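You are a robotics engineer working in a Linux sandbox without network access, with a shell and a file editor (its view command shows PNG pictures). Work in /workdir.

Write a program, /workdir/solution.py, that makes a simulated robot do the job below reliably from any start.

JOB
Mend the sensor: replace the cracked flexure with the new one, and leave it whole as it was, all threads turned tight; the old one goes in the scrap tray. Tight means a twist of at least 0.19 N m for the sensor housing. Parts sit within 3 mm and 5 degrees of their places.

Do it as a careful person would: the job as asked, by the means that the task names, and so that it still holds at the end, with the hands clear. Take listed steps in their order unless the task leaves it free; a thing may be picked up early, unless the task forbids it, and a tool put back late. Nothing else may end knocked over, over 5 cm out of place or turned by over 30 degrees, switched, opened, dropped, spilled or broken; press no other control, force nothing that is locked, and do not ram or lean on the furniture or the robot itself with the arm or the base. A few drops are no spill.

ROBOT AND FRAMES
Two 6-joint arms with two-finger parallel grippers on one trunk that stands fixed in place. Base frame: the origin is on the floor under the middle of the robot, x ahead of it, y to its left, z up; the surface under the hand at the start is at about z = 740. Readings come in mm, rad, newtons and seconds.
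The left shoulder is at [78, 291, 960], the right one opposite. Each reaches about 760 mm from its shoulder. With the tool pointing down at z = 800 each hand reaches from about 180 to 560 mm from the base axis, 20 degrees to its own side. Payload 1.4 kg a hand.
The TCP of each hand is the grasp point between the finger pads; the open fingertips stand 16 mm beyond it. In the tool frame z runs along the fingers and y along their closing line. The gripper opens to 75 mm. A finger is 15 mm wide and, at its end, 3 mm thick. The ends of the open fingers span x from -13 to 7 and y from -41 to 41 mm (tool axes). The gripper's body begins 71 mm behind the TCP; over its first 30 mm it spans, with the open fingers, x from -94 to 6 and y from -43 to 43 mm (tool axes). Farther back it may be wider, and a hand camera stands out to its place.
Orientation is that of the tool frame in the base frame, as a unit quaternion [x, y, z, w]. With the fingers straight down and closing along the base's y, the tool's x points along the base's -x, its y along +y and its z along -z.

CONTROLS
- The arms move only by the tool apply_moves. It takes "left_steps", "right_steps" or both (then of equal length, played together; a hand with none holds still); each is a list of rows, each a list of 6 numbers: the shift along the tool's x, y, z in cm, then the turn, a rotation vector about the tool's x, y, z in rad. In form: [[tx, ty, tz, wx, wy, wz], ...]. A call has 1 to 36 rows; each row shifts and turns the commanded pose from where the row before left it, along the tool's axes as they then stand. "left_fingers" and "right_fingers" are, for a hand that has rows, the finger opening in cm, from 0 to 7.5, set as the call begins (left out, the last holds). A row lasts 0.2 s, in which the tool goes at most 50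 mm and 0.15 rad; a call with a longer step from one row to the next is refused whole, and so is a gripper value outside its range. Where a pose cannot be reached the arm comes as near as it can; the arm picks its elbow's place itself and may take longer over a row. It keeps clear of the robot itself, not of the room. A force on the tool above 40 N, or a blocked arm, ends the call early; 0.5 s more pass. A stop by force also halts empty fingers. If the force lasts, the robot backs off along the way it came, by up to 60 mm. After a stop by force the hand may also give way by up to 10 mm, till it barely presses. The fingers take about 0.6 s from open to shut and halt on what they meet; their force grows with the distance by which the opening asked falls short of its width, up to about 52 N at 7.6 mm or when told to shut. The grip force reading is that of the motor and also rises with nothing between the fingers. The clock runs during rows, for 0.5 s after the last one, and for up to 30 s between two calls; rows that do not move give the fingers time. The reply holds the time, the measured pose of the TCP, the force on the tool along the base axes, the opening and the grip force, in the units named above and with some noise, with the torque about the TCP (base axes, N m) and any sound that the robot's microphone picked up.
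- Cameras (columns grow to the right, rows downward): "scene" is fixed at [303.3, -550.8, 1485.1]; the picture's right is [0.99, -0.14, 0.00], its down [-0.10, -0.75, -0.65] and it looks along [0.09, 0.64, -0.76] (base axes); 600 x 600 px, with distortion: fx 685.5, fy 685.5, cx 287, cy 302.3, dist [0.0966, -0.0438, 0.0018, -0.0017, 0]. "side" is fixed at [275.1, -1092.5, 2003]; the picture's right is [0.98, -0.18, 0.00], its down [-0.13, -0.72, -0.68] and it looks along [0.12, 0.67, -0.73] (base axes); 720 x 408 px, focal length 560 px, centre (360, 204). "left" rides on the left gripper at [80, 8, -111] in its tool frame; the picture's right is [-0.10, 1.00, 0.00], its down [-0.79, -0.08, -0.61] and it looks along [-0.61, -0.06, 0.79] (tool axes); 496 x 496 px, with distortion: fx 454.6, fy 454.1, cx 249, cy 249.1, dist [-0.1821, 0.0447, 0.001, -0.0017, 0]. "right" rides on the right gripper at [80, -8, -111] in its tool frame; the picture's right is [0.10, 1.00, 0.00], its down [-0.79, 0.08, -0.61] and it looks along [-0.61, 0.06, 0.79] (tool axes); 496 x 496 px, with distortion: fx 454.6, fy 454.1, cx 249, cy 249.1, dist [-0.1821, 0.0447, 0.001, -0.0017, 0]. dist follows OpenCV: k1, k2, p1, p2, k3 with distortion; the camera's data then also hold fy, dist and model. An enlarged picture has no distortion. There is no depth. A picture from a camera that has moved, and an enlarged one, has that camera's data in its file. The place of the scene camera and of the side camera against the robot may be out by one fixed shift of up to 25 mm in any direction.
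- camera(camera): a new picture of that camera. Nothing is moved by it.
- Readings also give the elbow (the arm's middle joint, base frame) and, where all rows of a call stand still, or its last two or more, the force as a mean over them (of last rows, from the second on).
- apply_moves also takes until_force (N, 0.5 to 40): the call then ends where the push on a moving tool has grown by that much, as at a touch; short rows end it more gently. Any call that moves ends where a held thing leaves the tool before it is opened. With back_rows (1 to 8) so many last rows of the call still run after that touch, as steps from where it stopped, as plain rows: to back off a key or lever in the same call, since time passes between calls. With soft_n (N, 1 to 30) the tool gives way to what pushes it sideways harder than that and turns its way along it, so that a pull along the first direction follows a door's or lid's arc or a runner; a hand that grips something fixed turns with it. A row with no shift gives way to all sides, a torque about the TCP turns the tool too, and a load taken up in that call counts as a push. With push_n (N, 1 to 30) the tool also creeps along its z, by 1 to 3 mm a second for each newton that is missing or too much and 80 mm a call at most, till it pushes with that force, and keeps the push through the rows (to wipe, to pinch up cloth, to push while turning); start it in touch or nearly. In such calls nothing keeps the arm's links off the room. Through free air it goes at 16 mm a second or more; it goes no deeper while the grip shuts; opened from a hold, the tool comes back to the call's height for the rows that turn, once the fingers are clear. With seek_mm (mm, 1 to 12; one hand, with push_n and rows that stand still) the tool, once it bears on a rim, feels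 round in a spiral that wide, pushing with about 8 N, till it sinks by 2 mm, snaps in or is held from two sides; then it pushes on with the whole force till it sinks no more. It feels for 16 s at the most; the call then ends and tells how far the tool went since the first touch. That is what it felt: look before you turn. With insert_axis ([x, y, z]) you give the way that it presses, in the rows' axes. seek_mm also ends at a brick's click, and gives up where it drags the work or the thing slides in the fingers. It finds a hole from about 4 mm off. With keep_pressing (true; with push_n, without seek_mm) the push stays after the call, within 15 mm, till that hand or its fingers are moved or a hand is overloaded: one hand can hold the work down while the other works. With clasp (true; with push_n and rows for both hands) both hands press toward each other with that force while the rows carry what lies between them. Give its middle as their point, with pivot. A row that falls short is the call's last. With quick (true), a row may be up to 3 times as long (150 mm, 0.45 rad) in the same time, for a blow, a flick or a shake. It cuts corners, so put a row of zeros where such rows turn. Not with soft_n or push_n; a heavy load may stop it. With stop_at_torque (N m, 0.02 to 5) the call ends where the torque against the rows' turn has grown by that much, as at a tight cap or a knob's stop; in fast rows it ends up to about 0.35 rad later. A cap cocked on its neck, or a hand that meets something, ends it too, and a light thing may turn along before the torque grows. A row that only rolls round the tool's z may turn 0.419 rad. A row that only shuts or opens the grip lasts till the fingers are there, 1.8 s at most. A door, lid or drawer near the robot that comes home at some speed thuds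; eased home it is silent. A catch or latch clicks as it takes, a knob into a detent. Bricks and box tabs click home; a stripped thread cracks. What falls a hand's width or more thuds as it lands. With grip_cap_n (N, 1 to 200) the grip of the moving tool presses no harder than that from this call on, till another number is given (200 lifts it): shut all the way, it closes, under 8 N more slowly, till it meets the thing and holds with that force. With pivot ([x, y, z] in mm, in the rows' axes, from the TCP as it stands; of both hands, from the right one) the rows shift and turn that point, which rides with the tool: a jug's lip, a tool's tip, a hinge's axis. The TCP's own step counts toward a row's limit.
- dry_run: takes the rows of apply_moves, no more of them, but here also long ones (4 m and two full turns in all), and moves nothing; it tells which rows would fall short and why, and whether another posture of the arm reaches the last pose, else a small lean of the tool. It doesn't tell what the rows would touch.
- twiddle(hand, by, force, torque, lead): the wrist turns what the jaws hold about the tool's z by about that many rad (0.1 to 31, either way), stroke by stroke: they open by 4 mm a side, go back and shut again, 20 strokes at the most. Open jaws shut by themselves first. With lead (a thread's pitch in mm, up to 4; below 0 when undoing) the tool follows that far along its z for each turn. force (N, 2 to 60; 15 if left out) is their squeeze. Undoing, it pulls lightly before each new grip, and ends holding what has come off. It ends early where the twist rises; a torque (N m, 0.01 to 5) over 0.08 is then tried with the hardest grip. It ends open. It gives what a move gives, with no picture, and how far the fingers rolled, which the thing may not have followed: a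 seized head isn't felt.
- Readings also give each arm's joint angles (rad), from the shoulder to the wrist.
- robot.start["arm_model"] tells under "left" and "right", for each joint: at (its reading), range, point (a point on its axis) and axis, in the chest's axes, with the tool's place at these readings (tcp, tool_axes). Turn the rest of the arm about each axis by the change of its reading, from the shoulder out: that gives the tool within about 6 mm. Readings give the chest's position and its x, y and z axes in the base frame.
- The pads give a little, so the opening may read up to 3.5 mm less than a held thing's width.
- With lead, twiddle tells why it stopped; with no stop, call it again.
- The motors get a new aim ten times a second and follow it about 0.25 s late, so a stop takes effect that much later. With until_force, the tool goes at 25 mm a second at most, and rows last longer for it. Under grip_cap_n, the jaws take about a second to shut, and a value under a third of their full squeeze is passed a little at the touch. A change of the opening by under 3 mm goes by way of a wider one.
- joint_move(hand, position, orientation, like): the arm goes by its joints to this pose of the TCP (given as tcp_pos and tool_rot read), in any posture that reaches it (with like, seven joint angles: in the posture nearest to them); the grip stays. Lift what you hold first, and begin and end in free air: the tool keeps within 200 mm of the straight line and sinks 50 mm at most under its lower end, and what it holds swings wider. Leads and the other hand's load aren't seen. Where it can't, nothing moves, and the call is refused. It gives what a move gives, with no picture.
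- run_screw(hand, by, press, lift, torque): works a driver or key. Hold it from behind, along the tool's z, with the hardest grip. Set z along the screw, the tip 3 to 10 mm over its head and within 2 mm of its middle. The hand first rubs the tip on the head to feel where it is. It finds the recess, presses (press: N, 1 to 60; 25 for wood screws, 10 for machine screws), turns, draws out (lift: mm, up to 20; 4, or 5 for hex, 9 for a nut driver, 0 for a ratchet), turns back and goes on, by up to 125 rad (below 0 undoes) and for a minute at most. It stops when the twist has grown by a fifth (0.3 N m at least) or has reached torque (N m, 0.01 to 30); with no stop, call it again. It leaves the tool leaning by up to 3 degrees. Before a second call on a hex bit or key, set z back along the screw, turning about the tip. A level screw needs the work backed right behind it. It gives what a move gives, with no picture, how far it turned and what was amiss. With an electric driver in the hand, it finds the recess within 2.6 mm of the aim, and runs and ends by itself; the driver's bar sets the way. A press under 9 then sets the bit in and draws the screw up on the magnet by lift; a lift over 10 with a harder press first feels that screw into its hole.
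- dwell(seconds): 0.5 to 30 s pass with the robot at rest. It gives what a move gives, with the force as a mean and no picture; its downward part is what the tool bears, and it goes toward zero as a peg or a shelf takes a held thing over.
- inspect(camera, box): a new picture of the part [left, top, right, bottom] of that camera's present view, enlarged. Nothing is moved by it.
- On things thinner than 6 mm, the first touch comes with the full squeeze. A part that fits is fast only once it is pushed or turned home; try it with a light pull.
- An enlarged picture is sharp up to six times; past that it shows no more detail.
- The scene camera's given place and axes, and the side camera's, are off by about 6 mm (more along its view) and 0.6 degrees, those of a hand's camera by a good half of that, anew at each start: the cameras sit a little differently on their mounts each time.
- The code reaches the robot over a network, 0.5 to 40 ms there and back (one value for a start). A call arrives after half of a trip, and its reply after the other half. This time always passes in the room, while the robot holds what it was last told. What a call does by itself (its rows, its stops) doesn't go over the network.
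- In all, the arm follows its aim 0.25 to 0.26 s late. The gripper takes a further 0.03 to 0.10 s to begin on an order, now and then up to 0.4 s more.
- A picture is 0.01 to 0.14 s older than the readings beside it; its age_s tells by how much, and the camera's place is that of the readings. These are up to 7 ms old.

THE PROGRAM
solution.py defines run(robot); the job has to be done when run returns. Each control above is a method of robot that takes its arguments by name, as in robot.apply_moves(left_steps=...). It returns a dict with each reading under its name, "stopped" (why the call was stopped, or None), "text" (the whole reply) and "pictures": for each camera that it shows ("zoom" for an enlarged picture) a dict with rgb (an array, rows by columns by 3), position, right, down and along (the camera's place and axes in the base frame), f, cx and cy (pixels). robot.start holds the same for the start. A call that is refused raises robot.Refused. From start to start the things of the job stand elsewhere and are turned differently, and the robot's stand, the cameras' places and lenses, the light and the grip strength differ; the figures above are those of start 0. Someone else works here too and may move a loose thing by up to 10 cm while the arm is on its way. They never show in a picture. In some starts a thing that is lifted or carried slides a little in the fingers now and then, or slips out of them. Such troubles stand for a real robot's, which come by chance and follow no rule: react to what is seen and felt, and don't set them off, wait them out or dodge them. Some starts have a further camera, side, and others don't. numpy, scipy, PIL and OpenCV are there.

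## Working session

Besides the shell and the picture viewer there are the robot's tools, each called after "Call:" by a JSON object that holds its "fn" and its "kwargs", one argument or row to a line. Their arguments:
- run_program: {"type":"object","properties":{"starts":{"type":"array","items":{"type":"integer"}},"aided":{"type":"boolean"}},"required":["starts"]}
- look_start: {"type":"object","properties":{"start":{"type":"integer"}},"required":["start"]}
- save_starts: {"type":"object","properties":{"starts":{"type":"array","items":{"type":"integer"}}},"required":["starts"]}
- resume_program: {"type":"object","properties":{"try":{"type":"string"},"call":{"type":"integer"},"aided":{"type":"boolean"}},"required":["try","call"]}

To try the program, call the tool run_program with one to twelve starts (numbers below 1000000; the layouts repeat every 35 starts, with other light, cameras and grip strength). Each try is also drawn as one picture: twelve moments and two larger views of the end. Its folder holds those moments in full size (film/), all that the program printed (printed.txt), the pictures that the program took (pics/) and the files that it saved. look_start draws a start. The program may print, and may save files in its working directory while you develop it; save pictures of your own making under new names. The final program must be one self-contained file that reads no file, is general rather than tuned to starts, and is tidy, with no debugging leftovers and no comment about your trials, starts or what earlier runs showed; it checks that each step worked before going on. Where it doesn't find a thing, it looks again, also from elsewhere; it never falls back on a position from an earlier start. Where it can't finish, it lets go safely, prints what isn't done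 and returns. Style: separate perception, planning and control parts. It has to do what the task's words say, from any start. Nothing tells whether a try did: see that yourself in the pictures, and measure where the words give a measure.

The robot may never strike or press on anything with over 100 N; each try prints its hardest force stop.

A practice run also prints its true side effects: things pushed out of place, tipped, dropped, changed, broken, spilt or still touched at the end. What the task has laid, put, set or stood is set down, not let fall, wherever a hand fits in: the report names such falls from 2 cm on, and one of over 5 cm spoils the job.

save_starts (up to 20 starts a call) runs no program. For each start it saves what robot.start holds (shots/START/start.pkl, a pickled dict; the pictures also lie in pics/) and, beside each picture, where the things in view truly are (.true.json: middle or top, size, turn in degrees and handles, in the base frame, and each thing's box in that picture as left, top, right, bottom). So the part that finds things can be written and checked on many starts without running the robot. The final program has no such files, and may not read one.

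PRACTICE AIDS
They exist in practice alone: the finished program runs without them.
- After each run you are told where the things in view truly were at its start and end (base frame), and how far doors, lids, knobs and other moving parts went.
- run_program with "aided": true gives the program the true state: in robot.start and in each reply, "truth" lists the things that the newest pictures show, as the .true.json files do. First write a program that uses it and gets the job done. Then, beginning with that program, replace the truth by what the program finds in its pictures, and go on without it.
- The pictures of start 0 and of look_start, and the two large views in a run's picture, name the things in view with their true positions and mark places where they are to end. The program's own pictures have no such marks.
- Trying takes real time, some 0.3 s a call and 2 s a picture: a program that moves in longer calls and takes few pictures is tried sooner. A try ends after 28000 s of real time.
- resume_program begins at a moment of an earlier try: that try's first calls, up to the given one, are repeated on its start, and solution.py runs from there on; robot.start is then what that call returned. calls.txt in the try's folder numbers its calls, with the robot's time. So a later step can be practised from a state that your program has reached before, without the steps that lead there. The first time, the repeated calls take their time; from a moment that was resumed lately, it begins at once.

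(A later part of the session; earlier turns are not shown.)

```bash
cd /workdir && cat src/d_control.py src/e_planning.py
```

```text
# ========================================================================= control

class Hand:
    """One arm. Its poses are the motors' readings, corrected by what its camera has shown of the base.

    A Kalman filter holds that correction as offsets of the joints, of the tool and of the arm's
    foot, and a rest that only counts near the anchor, the reading at the last sighting.
    """

    SPREAD = np.repeat([0.03, 1.0, 0.004, 15.0, 0.02, 0.04, 1.0, 0.005], [6, 3, 3, 3, 2, 1, 3, 3])
    PLAY = spread(0.25, 0.25, 0.25, 0.0012, 0.0012, 0.0012)
    TOOL, FOOT, REST = slice(6, 12), slice(12, 18), slice(18, 24)

    def __init__(self, robot, side):
        self.robot, self.side, self.chain = robot, side, Chain(robot.start, side)
        self.error, self.doubt = np.zeros(24), np.diag(self.SPREAD ** 2)
        self.read(robot.start)
        self.aim, self.anchor, self.trim = self.reading, self.reading, np.zeros(6)
        self.mount, self.mounts = inv(self.reading) @ View(robot.start["pictures"][side]).place, []
        self.sightings = 0
        self.load = self.held = None

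    def read(self, reply):
        def value(name):
            return np.array(reply[f"{self.side}_{name}"], float)
        self.reading = pose(value("tcp_pos"), Rotation.from_quat(value("tool_rot")).as_matrix())
        self.joints, self.twist = value("joint angles")[self.chain.used], value("torque")[2]
        self.gap = float(value("finger_gap"))
        self.reply = reply  #D

    # ---- where the tool truly is

    def nearness(self, readings):
        shift = np.linalg.norm(readings[:, :3, 3] - self.anchor[:3, 3], axis=1)
        turn = np.linalg.norm(rotvec(readings[:, :3, :3] @ self.anchor[:3, :3].T), axis=1)
        return np.exp(-(shift / 150) ** 2 - (turn / 0.7) ** 2)

    def terms(self, joints, readings):
        """How each entry of the filter displaces the tool."""
        return np.concatenate([self.chain.sensitivity(joints), self.nearness(readings)[:, None, None] * np.eye(6)], 2)

    @property
    def pose(self):
        return displaced(self.reading, self.terms(self.joints[None], self.reading[None])[0] @ self.error)

    @property
    def trunk(self):
        """The pose of the robot's own frame in the work frame."""
        shift, yaw = self.error[self.FOOT][:3], self.error[self.FOOT][5]
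        return upright(shift + MIDDLE, yaw) @ pose(-MIDDLE)

    def as_read(self, poses):
        """The readings at which the tool is truly at these poses, and the joints' margin there."""
        readings, (joints, miss) = poses, self.chain.inverse(poses)
        for _ in range(2):
            readings = displaced(poses, -self.terms(joints, readings) @ self.error)
            joints, miss = self.chain.inverse(readings, joints)
        return readings, self.chain.margin(joints) - miss / 20

    def carried_over(self):
        """The filter's state and doubt with the anchor moved here, and how that state displaces the tool."""
        keep, fresh = np.ones(24), np.zeros(24)
        keep[self.REST] = self.nearness(self.reading[None])[0]
        fresh[self.REST] = (1 - keep[self.REST] ** 2) * self.SPREAD[self.REST] ** 2
        terms = np.c_[self.chain.sensitivity(self.joints[None])[0], np.eye(6)]
        return self.error * keep, self.doubt * np.outer(keep, keep) + np.diag(fresh), terms

    def pose_doubt(self):
        _, doubt, terms = self.carried_over()
        return terms @ doubt @ terms.T + self.PLAY

    def learn(self, T, noise):
        """Take in that the tool is now truly at T, give or take the covariance noise."""
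        miss, (error, doubt, terms) = offset(self.pose, T), self.carried_over()
        surprise = miss @ np.linalg.solve(self.pose_doubt() + noise, miss)
        note('  learn', self.side, miss * DEG, 'surprise', surprise, 'noise', np.sqrt(np.diag(noise)) * DEG)  #D
        doubt[self.REST, self.REST] += np.diag(self.SPREAD[self.REST] ** 2) * np.clip(surprise / 15 - 1, 0, 10)
        gain = doubt @ terms.T @ np.linalg.inv(terms @ doubt @ terms.T + self.PLAY + noise)
        self.error, self.doubt, self.anchor = error + gain @ miss, doubt - gain @ terms @ doubt, self.reading
        self.sightings += 1

    def remount(self, mount):
        """Take in a measure of where the camera sits on the tool; the camera's own pose stays as it is."""
        self.mounts.append(mount)
        mean = displaced(self.mount, np.median([offset(self.mount, m) for m in self.mounts], 0))
        if self.sightings:
            self.error[self.TOOL] += offset(np.eye(4), self.mount @ inv(mean))
        self.mount = mean

    def look(self, picture=None):
        view = View(picture or self.robot.camera(camera=self.side)["pictures"][self.side])
        view.place = self.pose @ self.mount
        if self.gap > 73 and len(self.mounts) < 7:
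            fingers = fit_mount(view, self.mount, self.gap)
            note('  mount', self.side, fingers.share, (inv(fingers.T) @ view.place)[:3, 3])  #D
            if fingers.share > 0.75:
                self.remount(inv(fingers.T) @ view.place)
                view.place = self.pose @ self.mount
        block_gripper(view, self.pose, self.gap)
        return view

    # ---- moving

    def rows(self, start, aims):
        steps = [inv(last) @ aim for last, aim in zip([start, *aims], aims)]
        return {f"{self.side}_steps": [np.r_[step[:3, 3] / 10, rotvec(step[:3, :3])].tolist() for step in steps]}

    def play(self, aims, gap=None, **options):
        """Go through aims (poses as read). Tells whether the force or the twist asked for ended the way."""
        aims = [step for last, aim in zip([self.aim, *aims], aims) for step in line(last, aim, 45, 0.145)]
        if gap is not None:
            options[f"{self.side}_fingers"] = float(np.clip(gap, 0, 75)) / 10
        for first in range(0, len(aims), 36):
            start, part = self.aim, aims[first:first + 36]
            reply = self.robot.apply_moves(**self.rows(start, part), **options)
            self.read(reply)
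            self.aim, stopped = part[-1], reply.get("stopped")
            trace(self, part, options)  #D
            if stopped and "row's line" in stopped:
                self.aim = min([start, *line(start, self.aim, 0.25)], key=lambda T: norm(offset(T, self.reading)[:3]))
            elif stopped or norm(offset(self.aim, self.reading)[:3]) > 15:
                self.aim = self.reading
                if "amount asked" not in (stopped or ""):
                    raise Trouble(f"the {self.side} hand was stopped: {stopped or 'it fell short'}")
            if stopped:
                return True
        return False

    def aims(self, poses):
        return list(displaced(self.as_read(np.array(poses))[0], self.trim))

    def follow(self, poses, **options):
        aims = self.aims(poses)
        return self.play([*aims, aims[-1]], **options)

    def go(self, T, pace=15.0, **options):
        aim = self.aims([T])[0]
        return self.play([*line(self.aim, aim, pace), aim], **options)

    def can_follow(self, poses):
        aims = self.aims(poses[::-1][::len(poses) // 36 + 1][::-1])
        try:
            reply = self.robot.dry_run(**self.rows(self.aim, aims))
        except self.robot.Refused:
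            return False
        if reply.get(f"{self.side} hand would fall short"): note('  DRY', reply['text'][:300])  #D
        return not reply.get(f"{self.side} hand would fall short")

    def start_afresh(self):
        """Drop the trim, and trust the reading if the command has drifted away from it."""
        lag, self.trim = offset(self.reading, self.aim), np.zeros(6)
        if norm(lag[:3]) > 6 or norm(lag[3:]) > 0.025:
            self.aim = self.reading

    def make_up(self):
        """Add to later aims the lag that the joints' friction now causes, other than in height."""
        limit = np.array([6, 6, 0, 0.04, 0.04, 0.04])
        self.trim = np.clip(offset(self.reading, self.aim), -limit, limit)

    def settle(self, T, within=0.7, height=True):
        """Work the tool to T against the joints' friction."""
        for _ in range(3):
            miss = offset(self.pose, T) * [1, 1, height, 1, 1, 1]
            if norm(miss[:2]) < within and abs(miss[2]) < within and norm(miss[3:]) < 0.015:
                break
            self.play([displaced(self.aim, miss)] * 2)
        self.make_up()

    def shift(self, dz, pace=10.0, **options):
        """Go straight up or down from where the tool is."""
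        here, there = self.as_read(np.array([self.pose, raised(self.pose, dz)]))[0]
        aim = displaced(self.aim, offset(here, there))
        return self.play([*line(self.aim, aim, pace), aim], **options)

    def open(self, gap):
        self.play([self.aim] * 3, gap)

    def close(self, force):
        self.play([self.aim] * 5, 0, grip_cap_n=force)


# ======================================================================== planning

PINCH, WRIST = np.array([-1.0, 0, 11]), np.array([-44.0, 0, -240])
FINGERTIP = [(-4, 0, 16.3), (5.8, 0, 16.3)]
FAR, NEAR = 70.0, 28.0  # how far back from a grasp the hand stops to look
YAWS, PITCHES = np.arange(36) * np.pi / 18, (-0.2, 0.0, 0.2, 0.35, 0.55)
HOPELESS = 100.0
TRUNK = [Box((-300, -450, 0), (162, 450, 840)), *(Cylinder(62, 0, 2000, (60, side * 300)) for side in (-1, 1))]


def hand_shape(gap):
    """The hand as points in the tool's frame, each with the radius of the matter round it."""
    z = np.array([16.3, 10, 3, -10, -22, -35, -48, -62])
    back, thick = np.interp(-z, [-16.3, 10, 62], [-4, -27, -72]), np.interp(-z, [-16.3, 10, 62], [3.3, 7.5, 33])
    finger = np.vstack([np.c_[0 * z + 6, 0 * z, z], np.c_[0 * z + 6, thick, z], np.c_[back, 0 * z, z],
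                        np.c_[back / 2, thick / 2, z]])
    shape = [(*point, 0) for side in (-1, 1) for point in on_finger(finger, gap, side)]
    shape += [(x, y, -82, 15) for x in (-80, -55, -30, -5) for y in (-55, -28, 0, 28, 55)]
    shape += [(80, 0, -111, 35), (30, 0, -125, 30), (-44, 0, -150, 45), (-44, 0, -220, 45)]
    return np.array(shape)


def load_shape(hand):
    if hand.load is None:
        return np.zeros((0, 4))
    points = apply(hand.held, np.vstack([hand.load.hull(), np.zeros(3)]))
    return np.c_[points, np.zeros(len(points))]


def spread_over(poses, shape):
    return shape[:, :3] @ poses[:, :3, :3].transpose(0, 2, 1) + poses[:, None, :3, 3]


def headroom(poses, shape, things, margins):
    """How far a shape at each pose could sink before it comes, by each margin, too near a thing or meets the table."""
    points = spread_over(poses, shape)
    low = points[..., 2] - shape[:, 3]
    room = np.tile(low.min(1) - TABLE, (len(margins), 1))
    for T, solids in things:
        local = apply(inv(T), points)
        for solid in solids:
            beside, over = solid.beside(local) - shape[:, 3], low - T[2, 3] - solid.top
            room = np.minimum(room, [np.where(beside < margin, over, np.inf).min(1) for margin in margins])
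    return room


def grasp_of(part, yaw, pitch):
    """The tool's pose in the frame of a part that it holds."""
    T = tool_pose((0, 0, 0), yaw, pitch)
    return pose([*-apply(T, PINCH)[:2], part.tip - apply(T, FINGERTIP)[:, 2].min()]) @ T


class Site:
    """A place for a pile: its pose T there, and how deep it slides in. price makes a site less welcome."""

    def __init__(self, kind, T, depth=0.0, price=0.0):
        self.kind, self.T, self.depth, self.price = kind, T, depth, price


class Bench:
    """What is known of the table and the things on it."""

    STEP, HALF = 5.0, 420.0

    def __init__(self, base):
        self.base, self.tower, self.piles = base, list(AS_FOUND), [Pile([NEW], None)]
        self.tray = self.spares = self.socket = None
        self.unscrewed, self.tight = 0.0, True  # the housing: its turn from the tight seat, and whether that was felt
        ticks = np.arange(-self.HALF, self.HALF + 1, self.STEP)
        self.cells = np.stack(np.meshgrid(ticks, ticks, [0], indexing="ij"), -1)[:, :, 0] + base[:3, 3]
        self.bare = np.zeros(self.cells.shape[:2], bool)

    def pile_of(self, part):
        return next((pile for pile in self.piles if part in pile.parts), None)

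    def seat(self, part):
        """Where a part goes on the base; the housing only gets to the start of its thread."""
        height = part.seat + THREAD_LENGTH * (part is HOUSING)
        mouth = HOUSING.seat + HOUSING.height if part is STYLUS else PIN_TOP
        return Site("base", raised(self.base, height), mouth - height)

    def site(self, kind):
        if kind == "tray":
            return Site(kind, raised(self.tray, TRAY_FLOOR), TRAY_WALL - TRAY_FLOOR)
        return Site(kind, self.socket, SOCKET.high)

    def things(self, but=None):
        """Poses and solids of all that is known to stand on the table."""
        things = [(self.base, [*PLATE, COLLAR, *CORE, *stacked(self.tower, 0)[0]])]
        for T, solids in ((self.tray, TRAY), (self.spares, [SPARES]), (self.socket, [SOCKET])):
            if T is not None:
                things.append((T, solids))
        for pile in self.piles:
            if pile is not but and pile.T is not None:
                hull, middle = apply(pile.T, pile.hull()), apply(pile.T, pile.height / 2 * UP) * [1, 1, 0]
                radius = np.linalg.norm((hull - middle)[:, :2], axis=1).max()
                things.append((pose(middle), [Cylinder(radius, 0, hull[:, 2].max())]))
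        return things

    def beside_things(self):
        return np.min([solid.beside(apply(inv(T), self.cells)) for T, solids in self.things() for solid in solids], 0)

    def room_in(self, cells):
        return cv2.distanceTransform(cells.astype(np.uint8), cv2.DIST_L2, 5) * self.STEP

    def strangeness(self, points):
        """How much of each row of points hangs low over cells that show neither bare table nor a known thing."""
        room = self.room_in(self.bare | (self.beside_things() < 14))
        ij = np.clip(np.round((points - self.cells[0, 0])[..., :2] / self.STEP), 0, len(room) - 1).astype(int)
        return ((room[ij[..., 0], ij[..., 1]] < 8) * np.exp((TABLE - points[..., 2]) / 25)).sum(1)

    def free_spots(self, count=5):
        """Roomy spots on the table near the base."""
        room = np.minimum(self.room_in(self.bare), self.beside_things() - 8)
        away = np.linalg.norm(self.cells - self.base[:3, 3], axis=2)
        price = away / 100 + np.maximum(62 - room, 0) / 8 + np.maximum(255 - self.cells[..., 0], 0) / 25
        price += np.maximum(self.cells[..., 0] - self.base[0, 3], 0) / 100 + HOPELESS * (room < 34)
        return [Site("table", pose(self.cells[i, j]), price=-value)
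                for _, i, j, value in peaks(-price[None], count, 9) if -value < HOPELESS]


class Planner:
    """Chooses hands, grasps, viewpoints and ways."""

    def __init__(self, hands, bench=None):
        self.hands, self.bench, self.failed = hands, bench, []

    def home(self, hand):
        return tool_pose([275, 0.9 * hand.chain.shoulder[1], 975], 0.0)

    def things(self, hand, but=None):
        idle = [Cylinder(70, 0, 2000, self.home(other)[:2, 3]) for other in self.hands if other is not hand]
        return [(hand.trunk, TRUNK + idle), *(self.bench.things(but) if self.bench else [])]

    def strain(self, hand, poses, shape, but=None, clear=1.2):
        """What speaks against each pose: joints near their limits, things near the hand, failures nearby."""
        readings, margin = hand.as_read(poses)
        strain = np.where(margin < 0.06, HOPELESS, 12 * np.maximum(0.35 - margin, 0) ** 1.5)
        kept = strain < HOPELESS
        if kept.any():
            tight = headroom(poses[kept], shape, self.things(hand, but), (3, 8, 15)) < clear
            against = headroom(readings[kept], shape[shape[:, 3] > 0], [(np.eye(4), TRUNK)], (0,))[0] < 0
            strain[kept] += [HOPELESS, 2, 0.7] @ tight + HOPELESS * against
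        for side, T in self.failed:
            if side == hand.side:
                turn = np.linalg.norm(rotvec(poses[:, :3, :3] @ T[:3, :3].T), axis=1)
                strain += 5 * np.exp(-(np.linalg.norm(poses[:, :3, 3] - T[:3, 3], axis=1) / 90) ** 2 - (turn / 0.3) ** 2)
        return strain

    def cost(self, hand, tools, pile, depth):
        """The cost of working on a pile with the tool at each of these poses, coming and going included."""
        shape = hand_shape(pile.opening)
        cost = self.strain(hand, tools, shape, pile)
        for stations in (backed(tools, FAR), raised(tools, depth + 25)):
            kept = cost < HOPELESS
            if kept.any():
                cost[kept] = np.maximum(cost[kept], self.strain(hand, stations[kept], shape, pile))
        return cost + 0.5 * self.bench.strangeness(spread_over(tools, shape))

    def choose_grasp(self, pile, sites, hands, busy):
        """The hand and the grasp that serve best both to take the pile and to bring it to one of the sites."""
        grasps = np.array([grasp_of(pile.foot, yaw, pitch) for pitch in PITCHES for yaw in YAWS])
        liking, best = 3 * np.abs(np.array(PITCHES) - 0.25)[:, None], (HOPELESS, None, None)
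        for hand in hands:
            take = self.cost(hand, pile.T @ grasps, pile, pile.depth).reshape(len(PITCHES), -1) + liking
            for site in sites if take.min() < best[0] else ():
                bring = self.cost(hand, site.T @ grasps, pile, site.depth).reshape(take.shape) + site.price
                if site.kind == "base" and pile.foot.pinned:
                    bring = np.minimum(bring, np.roll(bring, len(YAWS) // 2, 1))
                else:
                    bring = bring.min(1, keepdims=True)
                total = (take + bring).ravel() + 2.0 * (hand is not busy)
                best = min(best, (total.min(), hand, grasps[total.argmin()]), key=lambda choice: choice[0])
        note('grasp', pile.name, best[0], best[1] and best[1].side)  #D
        return best[1:]

    def choose_site(self, hand, sites, yaw=None):
        """The site for what the hand holds, and by how much the pile is to be turned in it."""
        pile, best = hand.load, (HOPELESS, None, None)
        for site in sites:
            turns = (0, np.pi) if site.kind == "base" and pile.foot.pinned else YAWS
            tools = np.array([spun(site.T, turn) for turn in turns]) @ inv(hand.held)
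            cost = self.cost(hand, tools, pile, site.depth) + site.price
            cost += 0.3 * np.abs(wrap(yaw_of(tools) - (yaw_of(hand.pose) if yaw is None else yaw)))
            best = min(best, (cost.min(), site, turns[cost.argmin()]), key=lambda choice: choice[0])
        note('site', pile.name, best[0], best[1] and (best[1].kind, best[1].T[:3, 3], best[2]))  #D
        return best[1:]

    def choose_arc(self, hands, busy):
        """The hand, the pitch and the widest range of yaws for turning the housing."""
        seat, pile, best = self.bench.seat(HOUSING), Pile([HOUSING], None), (0.0, None, 0.0, 0.0, 0.0)
        for hand, pitch in itertools.product(hands, PITCHES[1:4]):
            yaws = hand.chain.bearing(seat.T[:3, 3]) + np.arange(-24, 25) * 0.1
            tools = pose(seat.T[:3, 3]) @ np.array([grasp_of(HOUSING, yaw, pitch) for yaw in yaws])
            cost = self.cost(hand, tools, pile, seat.depth)
            for good, run in itertools.groupby(range(len(yaws)), lambda k: cost[k] < min(cost.min() + 1.3, HOPELESS)):
                run = list(run)
                worth = (min(len(run), 36) - 3 * cost[run].mean() - 8 * abs(pitch - 0.2) - 6 * (hand is not busy))
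                if good and len(run) > 12 and worth + HOPELESS > best[0]:
                    spare = max(0, len(run) - 36) * 0.05
                    best = (worth + HOPELESS, hand, pitch, yaws[run[0]] + spare, yaws[run[-1]] - spare)
        if best[1] is None:
            raise Trouble("no hand has room to turn the housing")
        note('arc', best[0], best[1].side, *best[2:])  #D
        return best[1:]

    def viewpoint(self, hand, target, distance, swing=0.0, pitch=0.15):
        """A tool pose that has the target ahead of the fingers, turned by about swing from the arm's bearing."""
        ahead = apply(hand.mount, distance * unit(np.array([0, -0.22, 1])))
        options = np.array(list(itertools.product(np.arange(-6, 7) * 0.3, (-0.5, -0.3, -0.1, 0.05, 0.2, 0.35, 0.5))))
        bearing = hand.chain.bearing(target)
        poses = np.array([tool_pose(target, bearing + yaw, lean) for yaw, lean in options]) @ pose(-ahead)
        cost = self.strain(hand, poses, hand_shape(75), clear=35)
        cost += np.abs(options[:, 0] - swing) + 3 * np.abs(options[:, 1] - pitch)
        cost += [20 * ~in_sight(target[None], eye, TRUNK, 10)[0] for eye in (poses @ hand.mount)[:, :3, 3]]
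        return poses[cost.argmin()], cost.min()

    def routes(self, hand, goal):
        """Ways to the goal, the most direct first. A load stays as low as the things under it allow."""
        start, loaded = hand.pose, hand.load is not None
        pace, beside, over = (16, 18, 14) if loaded else (30, 28, 25)
        shape = np.vstack([hand_shape(hand.gap), load_shape(hand)])
        middle = (start[:3, 3] + goal[:3, 3]) / 2
        middle[0], middle[2] = np.clip(middle[0], 300, 400), max(middle[2], 860)
        via, routes = tool_pose(middle, hand.chain.bearing(middle), 0.25), []
        for stops, pivot in itertools.product(([start, goal], [start, via, goal]), (np.zeros(3), WRIST)):
            poses = np.array([T for A, B in zip(stops, stops[1:]) for T in sweep(hand, A, B, pivot, pace)])
            if loaded and len(stops) == 2:
                poses[1:-1, 2, 3] = min(start[2, 3], goal[2, 3])
            robot, *others = self.things(hand)
            room = np.minimum(headroom(poses, shape, [robot], (2,))[0] + 8, headroom(poses, shape, others, (beside,))[0])
            z = poses[:, 2, 3] + np.maximum(over - room, 0)
            steps = np.abs(np.arange(len(z)) - np.arange(len(z))[:, None])
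            poses[:, 2, 3] = (z - 1.5 * pace * np.maximum(steps - 1, 0)).max(1)
            way = [*line(start, poses[0], pace), *poses, *line(poses[-1], goal, pace)]
            margin = hand.as_read(np.array(way[1:]))[1].min() if z.max() < 1100 else -np.inf
            routes.append((min(margin, 0.05) - len(way) * 1e-5, way))
        return [way for margin, way in sorted(routes, key=lambda route: -route[0]) if margin > -0.1]


def sweep(hand, A, B, pivot, pace):
    """Poses from A to B: the tool's point pivot goes straight, and the wrist turns the way round that it can."""
    bearings = [hand.chain.bearing(T[:3, 3]) for T in (A, B)]
    yaws = [bearing + wrap(yaw_of(T) - bearing) for T, bearing in zip((A, B), bearings)]
    A, B = (pose(apply(T, pivot), rot(-yaw * UP) @ T[:3, :3]) for T, yaw in zip((A, B), yaws))
    way, turn = offset(A, B), yaws[1] - yaws[0]
    count = int(max(1, norm(way[:3]) / pace, np.hypot(turn, norm(way[3:])) / 0.12)) + 1
    return [displaced(displaced(A, way * s), np.r_[0, 0, 0, 0, 0, yaws[0] + turn * s]) @ pose(-pivot)
            for s in np.linspace(0, 1, count + 1)]
```

```bash
cd /workdir && cat src/f_scout.py
```

```text
# ================================================================= moving and looking

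class Worker:
    """Moves one hand at a time about the bench and keeps the bench up to date with what it sees."""

    def __init__(self, robot):
        self.robot, self.hands = robot, [Hand(robot, side) for side in ("left", "right")]
        self.planner, self.bench = Planner(self.hands), None
        self.busy, self.clues, self.last_seen = None, {}, None

    def travel(self, hand, goal, gap=None, then=()):
        """Bring the hand to goal, provided that it could go on through the poses then."""
        hand.start_afresh()
        for way in self.planner.routes(hand, goal)[:3]:
            if hand.can_follow([*way, *then]):
                hand.follow(way, gap=gap)
                return
        self.planner.failed.append((hand.side, goal))
        raise Moved(f"the {hand.side} hand has no way to where it should go")

    def rest(self, hand):
        if apart(hand.pose, self.planner.home(hand)) > 40 or hand.pose[2, 3] < 950:
            self.travel(hand, self.planner.home(hand))

    def use(self, hand):
        """Make room for this hand, and let it learn its errors if it is new to the work."""
        for other in self.hands:
            if other is not hand:
                self.rest(other)
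        self.busy = hand
        for swing, pitch in ((0.0, 0.3), (0.9, 0.1), (-0.9, 0.1), (0.4, 0.0), (-0.4, 0.4)):
            if self.bench and hand.sightings < 4:
                self.look_from(hand, self.bench.base[:3, 3] + 25 * UP, 270, swing, pitch)

    # ---- one picture

    def sight(self, hand, unsure=(), picture=None):
        """A picture, with the hand's pose and its hold on its load brought up to date from it."""
        view, fits = hand.look(picture), []
        if hand.load:
            fits.append(self.measure_hold(hand, view))  #D
            self.measure_hold(hand, view)  #F
            show(view, 'held', *fits)  #D
            view = view.without([apply(hand.pose @ hand.held, solid.hull(1.5)) for solid in hand.load.solids])
        self.register(hand, view.without(self.hulls()), unsure)
        view.place = hand.pose @ hand.mount
        if hand.sightings:
            self.bench.bare |= bare_table(view, self.bench.base[:3, 3], Bench.HALF, Bench.STEP)
        return view

    def hulls(self, but=None):
        return [apply(pile.T, solid.hull(2)) for pile in self.bench.piles if pile.T is not None and pile is not but
                for solid in pile.solids]

    def register(self, hand, view, unsure):
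        """Correct the hand's pose by the base, if that is in view."""
        base, tool, model = self.bench.base, hand.pose, base_model(self.bench.tower, unsure)
        if view.shows(view.project(apply(base, model(apply(inv(base), view.place[:3, 3]))[0]))).sum() < 60:
            show(view, 'nobase')  #D
            return
        axes = np.kron(np.eye(2), base[:3, :3])
        doubt = 4 * axes.T @ hand.pose_doubt() @ axes
        fit = best_fit(view, model, base, doubt, apply(inv(base), tool[:3, 3]), enough=0.72)
        if hand.sightings < 3 and not fit.holds(0.7, 130):
            fit = find_base(view, self.bench.tower, yaw_of(base) + np.array([-0.12, 0, 0.12]), unsure)
            if not (fit and fit.holds(0.65, 120)):
                show(view, 'basemiss', fit)  #D
                return
            fit = Fit(view, model, fit.T, doubt, NARROW, apply(inv(fit.T), tool[:3, 3]))
        note('  base', fit.share, fit.count); show(view, 'base', fit)  #D
        if fit.holds(0.58, 50):
            hand.learn(base @ inv(fit.T) @ tool, 9 * axes @ fit.cov @ axes.T)

    def measure_hold(self, hand, view):
        pile, guess = hand.load, hand.pose @ hand.held
        axes = np.kron(np.eye(2), hand.held[:3, :3])
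        doubt = axes.T @ spread(1.5, 0.7, 1.5, 0.015, 0.03, 0.04) @ axes
        fit = fit_pile(view, pile, guess, doubt, tries=3)
        if fit.share < 0.7:
            fit = best_of([fit, fit_pile(view, pile, guess, 16 * doubt, tries=12)])
        note('  hold', pile.name, fit.share, fit.count, offset(hand.held, inv(hand.pose) @ fit.T) * DEG)  #D
        if not fit.holds(0.5, 40):
            show(view, 'holdmiss', fit); keep(view, 'holdmiss', guess=guess, parts=[p.name for p in pile.parts])  #D
            raise Trouble(f"the {pile.name} is not seen in the fingers")
        hand.held = inv(hand.pose) @ fit.T
        return fit  #D

    def observe(self, view, pile, reach=0.0):
        """Bring the pile's pose up to date; it may have been moved by up to reach. Tells whether it was seen."""
        view, guess = view.without(self.hulls(pile)), pile.T
        screens = [SOCKET] if pile.foot is STYLUS and pile.depth else []
        fit = fit_pile(view, pile, guess, spread(3, 3, 2.5, 0.02, 0.02, 0.08), screens, 3)
        if pile.foot in (OLD, NEW) and not pile.depth:
            fit = best_of([fit, fit_pile(view, pile, spun(fit.T, np.pi / 2), spread(1, 1, 1, 0.02, 0.02, 0.03), tries=0)])
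        if fit.share < 0.72:
            fit = best_of([fit, fit_pile(view, pile, guess, spread(5, 5, 5, 0.12, 0.12, 0.15), screens, 12)])
        if reach and not fit.holds(0.6, 40):
            fit = find_pile(view, pile, np.r_[guess[:2, 3], TABLE + 2], reach, 0.1, yaw=yaw_of(guess)) or fit
        note('  observe', pile.name, fit.share, fit.count, offset(guess, fit.T) * DEG, truth_of(self.robot, pile, fit.T))  #D
        show(view, 'observe', fit)  #D
        if fit.holds(0.6, 40):
            pile.T = fit.T
        else: keep(view, 'obsmiss', guess=guess, parts=[p.name for p in pile.parts])  #D
        return fit.holds(0.6, 40)

    def observe_site(self, view, kind):
        """Bring the pose of the tray or the socket up to date. Tells whether it was seen."""
        bench = self.bench
        fit = fit_tray(view, bench.tray) if kind == "tray" else find_socket(view, bench.socket[:3, 3], 14)
        note('  site', kind, fit.share, fit.count, offset(getattr(bench, kind), fit.T) * DEG); show(view, kind, fit)  #D
        if fit.holds(0.6, 35):
            setattr(bench, kind, upright(fit.T[:3, 3], yaw_of(fit.T)))
        return fit.holds(0.6, 35)

    # ---- searching

    def find_sensor(self):
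        """Pin the work frame to the sensor's base."""
        def base_in(hand, picture=None):
            view = hand.look(picture)
            fit = find_base(view, AS_FOUND, np.arange(24) * np.pi / 24)
            note('find base', hand.side, fit and (fit.share, fit.count, fit.T[:3, 3])); show(view, 'find', fit)  #D
            return [np.r_[fit.T[:2, 3], wrap(yaw_of(fit.T), np.pi)]] if fit and fit.holds(0.65, 120) else []

        pictures = [(hand, self.robot.start["pictures"][hand.side]) for hand in self.hands]
        found = [place for hand, picture in pictures for place in base_in(hand, picture)]
        for y, x, hand in itertools.product((40, 180, -100), (400, 500, 300), self.hands):
            if found:
                break
            self.use(hand)
            if self.reach_viewpoint(hand, np.array([x, y, TABLE]), 370):
                found, pictures = base_in(hand), []
        if not found:
            raise Trouble("the sensor was not found")
        x, y, _ = np.mean(found, 0)
        yaw = found[0][2] + np.mean([wrap(place[2] - found[0][2], np.pi) for place in found])
        self.bench = self.planner.bench = Bench(upright([x, y, TABLE], yaw))
        for hand, picture in pictures:
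            self.gather(hand, self.sight(hand, picture=picture))

    def reach_viewpoint(self, hand, target, distance, swing=0.0, pitch=0.15):
        goal, cost = self.planner.viewpoint(hand, target, distance, swing, pitch)
        note('viewpoint', hand.side, target, cost, goal[:3, 3])  #D
        try:
            if cost < HOPELESS:
                self.travel(hand, goal, None if hand.load else 75)
        except Moved:
            return False
        return cost < HOPELESS

    def look_from(self, hand, target, distance, swing=0.0, pitch=0.15):
        """Look at a place and note clues to all that is missing."""
        if self.reach_viewpoint(hand, target, distance, swing, pitch):
            view = self.sight(hand)
            self.gather(hand, view)
            return view

    def look_at(self, target, distance, swing=0.0, pitch=0.15):
        """The same with the hand that is best placed for it; a hand that holds something stays in use."""
        hands = [hand for hand in self.hands if hand.load] or self.hands
        hand = min(hands, key=lambda h: self.planner.viewpoint(h, target, distance, swing, pitch)[1] + 3 * (h is not self.busy))
        self.use(hand)
        return self.look_from(hand, target, distance, swing, pitch)

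    def missing(self):
        return [*(pile for pile in self.bench.piles if pile.T is None),
                *(kind for kind in ("tray", "socket") if getattr(self.bench, kind) is None)]

    def gather(self, hand, view):
        """Note where missing things seem to be."""
        if not hand.sightings:
            return
        middle, tower = view.aim_at(TABLE), apply(self.bench.base, Cylinder(30, 12, 82).hull())
        for thing in self.missing():
            if thing == "tray":
                T, score = match_patch(view, "red", (55, 55), TABLE + 12, middle, 260)
            elif thing == "socket":
                T, score = match_patch(view, "green", SPARES.high[:2], TABLE + SPARES.top, middle, 260)
            else:
                fit = find_pile(view.without([tower, *self.hulls()]), thing, middle + 2 * UP, 260, 0.1)
                T, score = (fit.T, fit.share - 0.15) if fit and fit.count > 30 else (None, 0)
                show(view, 'clue', fit)  #D
            note('  clue', getattr(thing, 'name', thing), score, None if T is None else T[:3, 3])  #D
            if score > 0.25:
                self.clues.setdefault(thing, []).append((score, T))

    def confirm(self, thing, T, swing):
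        """Take a closer look at a clue."""
        bench, is_pile = self.bench, isinstance(thing, Pile)
        view = self.look_at(T[:3, 3], 210 if is_pile else 270, swing)
        if view is None:
            return
        if is_pile:
            thing.T = T
            if not self.observe(view, thing, 40):
                thing.T = None
        elif thing == "tray":
            bench.tray = match_patch(view, "red", (55, 55), TABLE + 12, T[:3, 3], 70)[0]
            if not self.observe_site(view, "tray"):
                bench.tray = None
        else:
            board, score = match_patch(view, "green", SPARES.high[:2], TABLE + SPARES.top, T[:3, 3], 70)
            view = view.without(self.hulls())
            fit = best_of([find_socket(view, apply(board, [side * SOCKET_OFFSET, 0, SPARES.top]), 18) for side in (-1, 1)])
            note('  board', score, board[:3, 3], 'socket', fit.share, fit.count, fit.T[:3, 3]); show(view, 'socket', fit)  #D
            if score > 0.4 and fit.holds(0.55, 30):
                bench.spares, bench.socket = board, pose(fit.T[:3, 3])

    def follow_clues(self, swing, least):
        for thing in self.missing():
            for _ in range(3):
                clues = sorted(self.clues.pop(thing, []), key=lambda clue: -clue[0])
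                if thing not in self.missing() or not clues or clues[0][0] < least:
                    self.clues[thing] = clues if thing in self.missing() else []
                    break
                self.confirm(thing, clues[0][1], swing)
                self.clues[thing] = [clue for clue in self.clues.get(thing, []) + clues if apart(clue[1], clues[0][1]) > 30]

    def search(self, first=()):
        """Look round, at the places first before all others, until nothing is missing."""
        around = [(-130, 0), (-90, -190), (-90, 190), (70, -170), (70, 170), (110, 0), (-190, -230), (-190, 230)]
        places = [*first, *(self.bench.base[:3, 3] + [x, y, 0] for x, y in around)]
        for swing, distance in ((0.0, 340), (0.8, 280), (-0.8, 280)):
            for place in places:
                self.follow_clues(swing, 0.42)
                if not self.missing():
                    return
                self.look_at(np.r_[max(place[0], 230), place[1], TABLE], distance, swing)
            self.follow_clues(swing, 0.0)
        if self.missing():
            raise Trouble("not found: " + ", ".join(getattr(thing, "name", thing) for thing in self.missing()))
```

```bash
cd /workdir && cat src/g_job.py src/z_debug.py
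```

```text
# ======================================================================== handling

GRIP, TURNING_GRIP, HARD_GRIP = 25, 28, 45  # N
TIGHT = 0.33  # N m as read: the twist asked for, the joints' friction and a reserve
NUDGES = [(0, 0), (0, 0), (1.6, 0), (-1.6, 0), (0, 1.6), (0, -1.6)]


class Fitter(Worker):
    """Takes, carries, sets down and screws the sensor's parts."""

    def grip(self, hand, pile, force):
        hand.close(force)
        if abs(hand.gap - pile.width + 0.8) > 2.5:
            gap = hand.gap
            hand.open(pile.opening)
            raise Trouble(f"the fingers shut to {gap:.0f} mm, not on the {pile.name}")

    def approach(self, hand, pile, grasp, unsure=()):
        """Bring the open fingers round a pile, looking at it on the way."""
        planned, fitted = pile.T, pile not in self.bench.piles
        self.travel(hand, backed(planned @ grasp, FAR), pile.opening, [planned @ grasp])
        for back in (NEAR, 0.0, None):
            view = self.sight(hand, unsure)
            if not fitted and not self.observe(view, pile, 130 if back else 0):
                if back is not None:
                    self.lose(pile)
                    raise Moved(f"the {pile.name} is not where it was")
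            change = offset(planned, pile.T)
            if norm(change[:3]) > 15 or norm(change[3:]) > 0.2:
                raise Moved(f"the {pile.name} lies otherwise than was thought")
            if back is not None:
                hand.make_up()
                if hand.go(backed(pile.T @ grasp, back), 10 if back else 5, until_force=12):
                    hand.go(backed(hand.pose, 20))
                    raise Trouble(f"the fingers met something on the way to the {pile.name}")
        hand.settle(pile.T @ grasp, 1.0)
        note('at grasp', offset(pile.T @ grasp, hand.pose) * DEG)  #D

    def lose(self, pile):
        self.last_seen, pile.T, pile.depth = pile.T[:3, 3], None, 0.0

    def lift(self, hand, pile):
        """Take the gripped pile out of what it sits in."""
        bench = self.bench
        hand.load, hand.held = pile, inv(hand.pose) @ pile.T
        bench.tower = [part for part in bench.tower if part not in pile.parts]
        bench.piles = [other for other in bench.piles if other is not pile]
        top = hand.pose[2, 3] + pile.depth + 17
        for _ in range(4):
            if not hand.shift(top - hand.pose[2, 3], 5, until_force=15):
                return
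            hand.aim = displaced(hand.aim, offset(hand.aim, hand.reading) * [1, 1, 0, 0, 0, 0])
        raise Trouble(f"the {pile.name} does not come free")

    def fetch(self, hand, pile, grasp):
        self.use(hand)
        self.approach(hand, pile, grasp)
        self.grip(hand, pile, GRIP)
        self.lift(hand, pile)
        hand.held = centred(hand.held, pile)

    def lower(self, hand, tool, beyond):
        """Go down towards the pose tool until the load bears. Returns how high over it that was."""
        for _ in range(4):
            before = hand.pose[2, 3]
            touched = hand.go(raised(tool, -beyond), 3, until_force=8)
            height = hand.pose[2, 3] - tool[2, 3]
            if not touched or height < 2.5 or before - hand.pose[2, 3] < 2:
                break
        note('lowered', height, offset(tool, hand.pose) * DEG)  #D
        return height

    def bring(self, hand, site, turn):
        """Carry the load to its site and lower it until it rests there."""
        pile, snug, planned = hand.load, site.kind in ("base", "socket"), site.T

        def tool(height, nudge=(0, 0)):
            return pose([*nudge, height]) @ spun(site.T, turn) @ inv(hand.held)

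        def look():
            view = self.sight(hand)
            if site.kind in ("tray", "socket"):
                if not self.observe_site(view, site.kind):
                    self.last_seen = site.T[:3, 3]
                    setattr(self.bench, site.kind, None)
                    raise Moved(f"the {site.kind} is not where it was")
                site.T = self.bench.site(site.kind).T
                if apart(site.T, planned) > 20:
                    raise Moved(f"the {site.kind} lies otherwise than was thought")
            hand.make_up()

        self.travel(hand, backed(tool(site.depth + 12), 18), then=[tool(site.depth + 5), tool(0)])
        look()
        for nudge in NUDGES if snug else NUDGES[:1]:
            hand.go(tool(site.depth + 12, nudge), 8)
            if snug:
                look()
                hand.go(tool(site.depth + 4, nudge), 4)
                hand.settle(tool(site.depth + 4, nudge), height=False)
                if self.robot.truth: self.robot.camera(camera='scene'); note('over site', truth_of(self.robot, pile, hand.pose @ hand.held), offset(tool(site.depth + 4, nudge), hand.pose) * DEG)  #D
            height = self.lower(hand, tool(0, nudge), 7 if snug else 12)
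            if height < (3.5 if snug else 7):
                return
            hand.shift(site.depth + 20 - height, 5)
        self.planner.failed.append((hand.side, tool(0)))
        raise Trouble(f"the {pile.name} does not go down into its place")

    def release(self, hand, depth):
        """Open the fingers where the load now rests."""
        pile, hand.load = hand.load, None
        pile.T, pile.depth = hand.pose @ hand.held, depth
        self.bench.piles.append(pile)
        hand.open(pile.opening)

    def put(self, hand, site, turn):
        """Set the load down in its site, and see that it stays there."""
        pile = hand.load
        self.bring(hand, site, turn)
        self.release(hand, site.depth)
        hand.go(backed(hand.pose, 45))
        if not self.observe(self.sight(hand), pile):
            self.lose(pile)
            raise Trouble(f"the {pile.name} is not seen where it was put")

    # ---- the housing's thread

    def turner(self, hand, pitch, yaw):
        """The tool's pose round the housing, as far as that is now unscrewed."""
        height = HOUSING.seat + np.clip(self.bench.unscrewed * LEAD, 0, THREAD_LENGTH)
        return pose(self.bench.base[:3, 3] + height * UP) @ grasp_of(HOUSING, yaw, pitch)

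    def swing(self, hand, pitch, yaw, push=0.0, held=True, **options):
        """Turn the tool round the housing to this yaw. Tells whether the twist asked for stopped it."""
        bench = self.bench
        start = yaw + wrap(yaw_of(hand.pose) - yaw) if abs(wrap(yaw_of(hand.pose) - yaw)) < 1 else self.unwound(hand)
        turns = np.linspace(0, yaw - start, int(abs(yaw - start) / 0.135) + 2)[1:]
        hand.trim = np.zeros(6)
        stopped = hand.follow([raised(self.turner(hand, pitch, start + turn), held * turn * LEAD - push) for turn in turns],
                              **options)
        if held:
            bench.unscrewed += (self.unwound(hand) if stopped else yaw) - start
        return stopped

    def unwound(self, hand):
        bearing = hand.chain.bearing(self.bench.base[:3, 3])
        return bearing + wrap(yaw_of(hand.pose) - bearing)

    def regrip(self, hand, pitch, yaw, force, look=True):
        """Let go of the housing, turn the open fingers back to this yaw and take it again."""
        hand.open(75)
        self.swing(hand, pitch, yaw, held=False)
        if look:
            self.sight(hand, [HOUSING])
        hand.settle(self.turner(hand, pitch, yaw), 1.5)
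        self.grip(hand, Pile([HOUSING], None), force)

    def reach_housing(self, hand, pitch, start, end):
        """Bring the open fingers round the housing, having seen the base from both ends of the stroke."""
        self.use(hand)
        for yaw in (end, (start + end) / 2):
            self.travel(hand, backed(self.turner(hand, pitch, yaw), FAR - 15), 75)
            self.sight(hand, [HOUSING] * (not self.bench.tight))
        grasp = grasp_of(HOUSING, start, pitch)
        pile = Pile([HOUSING], self.turner(hand, pitch, start) @ inv(grasp))
        self.approach(hand, pile, grasp, [HOUSING] * (not self.bench.tight))
        return pile

    def unscrew(self):
        """Turn the housing to the left until a light pull frees it, then lift it off."""
        bench, full = self.bench, THREAD_LENGTH / LEAD
        hand, pitch, low, high = self.planner.choose_arc(self.hands, self.busy)
        pile = self.reach_housing(hand, pitch, low, high)
        self.grip(hand, pile, HARD_GRIP if bench.tight else TURNING_GRIP)
        bench.tight = False
        for stroke in range(24):
            nearly = bench.unscrewed + high - low > full - 2
            self.swing(hand, pitch, high, -2.5 * nearly, **({"stop_at_torque": 0.3} if nearly else {}))
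            note('stroke', bench.unscrewed, hand.twist, truth_of(self.robot, pile, None, True))  #D
            if nearly:
                start = hand.pose[2, 3]
                hand.shift(13, 3, until_force=12)
                note('pull', hand.pose[2, 3] - start)  #D
                if hand.pose[2, 3] - start > 6:
                    pile.T = hand.pose @ inv(grasp_of(HOUSING, yaw_of(hand.pose), pitch))
                    pile.depth = TABLE + PIN_TOP - pile.T[2, 3]
                    return self.lift(hand, pile)
                hand.go(self.turner(hand, pitch, self.unwound(hand)))
            if bench.unscrewed > full + 12:
                break
            self.regrip(hand, pitch, low, TURNING_GRIP, stroke < 2)
        hand.open(75)
        raise Trouble("the housing does not come off its thread")

    def start_thread(self, hand):
        """Set the held housing on its thread, with the wrist wound back for the first stroke."""
        bench, site = self.bench, self.bench.seat(HOUSING)
        _, pitch, low, high = self.planner.choose_arc([hand], hand)
        turn = self.planner.choose_site(hand, [site], (low + high) / 2)[1]
        if turn is None:
            raise Trouble("the housing cannot be brought to the base as it is held")
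        self.bring(hand, site, turn)
        self.release(hand, site.depth)
        bench.tower.append(bench.piles.pop().foot)
        bench.unscrewed, bench.tight = THREAD_LENGTH / LEAD, False

    def screw(self):
        """Turn the housing to the right until it seats, then on until the twist shows it tight."""
        bench = self.bench
        hand, pitch, low, high = self.planner.choose_arc(self.hands, self.busy)
        pile = self.reach_housing(hand, pitch, high, low)
        self.grip(hand, pile, TURNING_GRIP)
        for stroke in range(24):
            stopped = self.swing(hand, pitch, low, 2.0 * (stroke < 2), stop_at_torque=0.22)
            note('stroke', bench.unscrewed, hand.twist, stopped, truth_of(self.robot, pile, None, True))  #D
            if stopped and self.tighten(hand, pitch, low, high):
                hand.open(75)
                bench.unscrewed, bench.tight = 0.0, True
                return
            if bench.unscrewed < -12:
                break
            self.regrip(hand, pitch, high, TURNING_GRIP, stroke < 2)
        hand.open(75)
        raise Trouble("the housing does not get tight")

    def tighten(self, hand, pitch, low, high):
        """Turn on against the resistance that was met. Tells whether the twist stays high enough."""
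        if self.unwound(hand) < low + 0.7:
            self.regrip(hand, pitch, (low + high) / 2, TURNING_GRIP, False)
        twists = []
        for _ in range(3):
            self.swing(hand, pitch, self.unwound(hand) - 0.22)
            twists.append(hand.twist)
        note('tighten', twists, truth_of(self.robot, Pile([HOUSING], None), None, True))  #D
        return min(twists[1:]) > TIGHT


def centred(held, pile):
    """The pose of a pile in the tool's frame, with its middle drawn onto the fingers' middle."""
    return pose([0, -apply(held, (pile.foot.tip + 5) * UP)[1], 0]) @ held


# ============================================================================= job

class Job(Fitter):
    """Works from the state of the bench towards the mended sensor, one checked step at a time."""

    def sites_for(self, pile):
        bench = self.bench
        if pile.foot is OLD:
            return [bench.site("tray")]
        if OLD not in bench.tower and pile.foot is MENDED[len(bench.tower)]:
            return [bench.seat(pile.foot)]
        return [bench.site("socket")] if pile.foot is STYLUS else []

    def spots(self):
        """Free spots on the table; the hand looks round for more while there are none."""
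        for x, y in ((-120, 90), (-120, -90), (90, -90), (90, 90)):
            spots = self.bench.free_spots()
            if spots and spots[0].price < 3.5:
                break
            self.look_at(self.bench.base[:3, 3] + [x, y, 0], 300)
        return self.bench.free_spots()

    def take(self, pile):
        sites = self.sites_for(pile)
        hand, grasp = self.planner.choose_grasp(pile, sites, self.hands, self.busy) if sites else (None, None)
        if hand is None:
            hand, grasp = self.planner.choose_grasp(pile, self.spots(), self.hands, self.busy)
        if hand is None:
            raise Trouble(f"no hand can take the {pile.name}")
        self.fetch(hand, pile, grasp)

    def place(self, hand):
        """Bring the load to where it belongs or, failing that, to a free spot on the table."""
        bench, pile = self.bench, hand.load
        site, turn = self.planner.choose_site(hand, self.sites_for(pile))
        if site is None:
            site, turn = self.planner.choose_site(hand, self.spots())
        if site is None:
            raise Trouble(f"there is no room for the {pile.name}")
        if site.kind == "base" and pile.foot is HOUSING:
            return self.start_thread(hand)
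        self.put(hand, site, turn)
        if site.kind == "base":
            miss = offset(site.T, pile.T)
            note('seated', pile.name, miss * DEG)  #D
            if norm(miss[:2]) > 3 or abs(miss[2]) > 2.2 or lean_of(pile.T) > 0.07:
                raise Trouble(f"the {pile.name} does not sit right")
            bench.piles.remove(pile)
            bench.tower += pile.parts

    def take_off_top(self):
        top = self.bench.tower[-1]
        if top is HOUSING:
            self.spots()
            return self.unscrew()
        parts = [top] if top in (STYLUS, OLD) else self.bench.tower[1:]
        site = self.bench.seat(parts[0])
        self.take(Pile(parts, site.T, site.depth))

    def scrapped(self):
        pile, tray = self.bench.pile_of(OLD), self.bench.tray
        if pile is None or pile.T is None or tray is None:
            return False
        return np.abs(apply(inv(tray), pile.T[:3, 3])[:2]).max() < 32 and pile.T[2, 3] < TABLE + TRAY_FLOOR + 8

    def step(self):
        """Do what comes next. Tells whether anything was left to do."""
        bench, holder = self.bench, next((hand for hand in self.hands if hand.load), None)
        if self.missing():
            self.search([self.last_seen] if self.last_seen is not None else [])
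        elif holder:
            self.place(holder)
        elif OLD in bench.tower:
            self.take_off_top()
        elif not self.scrapped():
            self.take(bench.pile_of(OLD))
        elif HOUSING in bench.tower and not bench.tight:
            self.screw()
        elif bench.tower != MENDED:
            self.take(bench.pile_of(MENDED[len(bench.tower)]))
        else:
            return False
        return True

    def recover(self):
        """After a failed step: see whether each load is still in the fingers."""
        for hand in self.hands:
            if hand.load:
                hand.play([hand.aim] * 2)
                if hand.gap < hand.load.width - 6:
                    pile, hand.load = hand.load, None
                    pile.T = hand.pose @ hand.held
                    self.bench.piles.append(pile)
                    self.lose(pile)
                    snapshot(self.robot, 'lost')  #D

    def work(self):
        if not self.bench:  #D
            self.find_sensor()  #D
        self.find_sensor()  #F
        troubles = 0
        for _ in range(80):
            try:
                note('=== STEP', [p.name for p in self.bench.tower], [(p.name, None if p.T is None else p.T[:3, 3].round(1)) for p in self.bench.piles], [h.load and h.load.name for h in self.hands]); checkpoint(self, CALLS[0])  #D
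                if not self.step():
                    return
            except Trouble as trouble:
                print(f"Trying again: {trouble}.")
                note('!!! TROUBLE', trouble)  #D
                troubles += 1
                if troubles > MAX_TROUBLES:
                    raise
                self.recover()
        raise Trouble("too many steps")

    def withdraw(self):
        for hand in self.hands:
            try:
                self.rest(hand)
            except Trouble as trouble:
                print(f"The {hand.side} hand stays where it is: {trouble}.")


MAX_TROUBLES = 4


def run(robot):
    robot = Counted(robot)  #D
    job = Job(robot) if not RESUME else resumed(robot)  #D
    job = Job(robot)  #F
    try:
        job.work()
        print("The sensor is mended and the cracked flexure lies in the scrap tray.")
    except Trouble as trouble:
        print(f"Not done: {trouble}.")
    job.withdraw()
    note('END')  #D


import pickle, os, time
np.set_printoptions(precision=2, suppress=True, linewidth=200)
CALLS = [0]; CLOCK = [0]; DEG = np.array([1, 1, 1, 57.3, 57.3, 57.3]); RESUME = None; T0 = time.time(); SHOWN = [0]
def note(*a):
    with open('log.txt', 'a') as f: f.write(f'[{CALLS[0]} {CLOCK[0]:.0f}s {time.time() - T0:.0f}] ' + ' '.join(f'{x:.2f}' if isinstance(x, (float, np.floating)) else str(x) for x in a).replace('np.float64', '').replace('array', '') + '\n')
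def trace(h, aims, options):
    r = h.reply
    extra = [l for l in r.get('text', '').split('\n') if not l.startswith(('time_s', 'left_', 'right_', 'chest', 'left joints', 'right joints', 'truth', 'stops so far', 'stopped in'))]
    with open('trace.txt', 'a') as f:
        f.write(f"[{CALLS[0]} {CLOCK[0]:.0f}s] {h.side[0]} n={len(aims)} {' '.join(f'{k[-7:]}={v:.2g}' for k, v in options.items())} p={h.pose[:3,3].round(1)} lag={(offset(h.aim,h.reading)*DEG).round(1)} yaw={np.degrees(yaw_of(h.pose)):.0f} F={r[h.side+'_force']} T={r[h.side+'_torque']} gap={h.gap} {(r.get('stopped') or '')[:110]} {' | '.join(extra)}\n")
    if any(extra) : note('  TEXT', ' | '.join(extra)[:300])
class Counted:
    def __init__(s, robot):
        s._r = robot; s.start = robot.start; s.Refused = robot.Refused; s.truth = {}; s.eat(robot.start)
    def eat(s, r):
        for t in r.get('truth') or []:
            if 'centre' in t: s.truth[t['name']] = t
    def __getattr__(s, n):
        def f(**k):
            CALLS[0] += 1; r = getattr(s._r, n)(**k); CLOCK[0] = r.get('time_s', CLOCK[0]); s.eat(r)
            return r
        return f
def truth_of(robot, pile, T, fresh=False):
    if not robot.truth: return ''
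    if fresh: robot.camera(camera='scene')
    t = robot.truth.get({'housing': 'sensor housing'}.get(pile.foot.name, pile.foot.name)); S = robot.truth.get('_base')
    if t is None: return ''
    return f"TRUTH {t['centre']} yaw {t['yaw']} tilt {t['tilt']}" + ('' if T is None else f" mine {apply(T, pile.foot.height / 2 * UP).round(1)} yaw {np.degrees(yaw_of(T)):.0f} lean {np.degrees(lean_of(T)):.1f}")
def snapshot(robot, tag):
    r = robot.camera(camera='scene'); show(View(r['pictures']['scene']), tag)
    note('SNAP', [(n, t['centre'], t['tilt']) for n, t in robot.truth.items() if any(k in n for k in ('flex', 'brass', 'gauge', 'pressure', 'housing', 'stylus'))])
def show(view, tag, *fits):
    os.makedirs('dbg', exist_ok=True); SHOWN[0] += 1
    im = cv2.resize((255 * (view.rgb[:, :, ::-1] / 255.) ** 0.7).astype(np.uint8), None, fx=1.5, fy=1.5, interpolation=cv2.INTER_CUBIC)
    for f in fits:
        if f is None or not hasattr(f, 'points'): continue
        for (u, v), g in zip(view.project(apply(f.T, f.points)), f.good):
            cv2.circle(im, (int(((u + .5) * 1.5 - .5) * 16), int(((v + .5) * 1.5 - .5) * 16)), 13, (0, 255, 0) if g else (0, 0, 255), -1, cv2.LINE_AA, 4)
    cv2.imwrite(f'dbg/{CALLS[0]:04d}_{SHOWN[0]:03d}_{tag}.jpg', im, [1, 85])
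def keep(view, tag, **more):
    os.makedirs('views', exist_ok=True); d = dict(view.__dict__); d.pop('image')
    pickle.dump((d, more), open(f'views/{CALLS[0]:04d}_{tag}.pkl', 'wb'))
def kept(path):
    d, more = pickle.load(open(path, 'rb')); v = View.__new__(View); v.__dict__.update(d)
    v.image = cv2.GaussianBlur(np.sqrt(v.rgb.astype(np.float32) / 255), (0, 0), 0.7); return v, more
PARTS = dict(OLD=OLD, NEW=NEW, SPACER=SPACER, GAUGE=GAUGE, CLAMP=CLAMP, HOUSING=HOUSING, STYLUS=STYLUS)
class _P(pickle.Pickler):
    def persistent_id(s, o):
        if isinstance(o, Counted): return 'robot'
        if isinstance(o, Part): return [k for k, p in PARTS.items() if p is o][0]
        if isinstance(o, type) and globals().get(o.__name__) is o and o.__module__ == Counted.__module__: return o.__name__
def checkpoint(state, tag):
    os.makedirs('states', exist_ok=True)
    for h in state.hands: h.reply = None
    with open(f'states/{tag}.pkl', 'wb') as f: _P(f).dump((CALLS[0], state))
def restore(robot, path):
    class U(pickle.Unpickler):
        def persistent_load(s, k): return robot if k == 'robot' else globals()[k]
    CALLS[0], state = U(open(path, 'rb')).load(); return state
def resumed(robot):
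    job = restore(robot, RESUME)
    for h in job.hands:
        if h.side + '_tcp_pos' in robot.start: h.read(robot.start)
    return job
```

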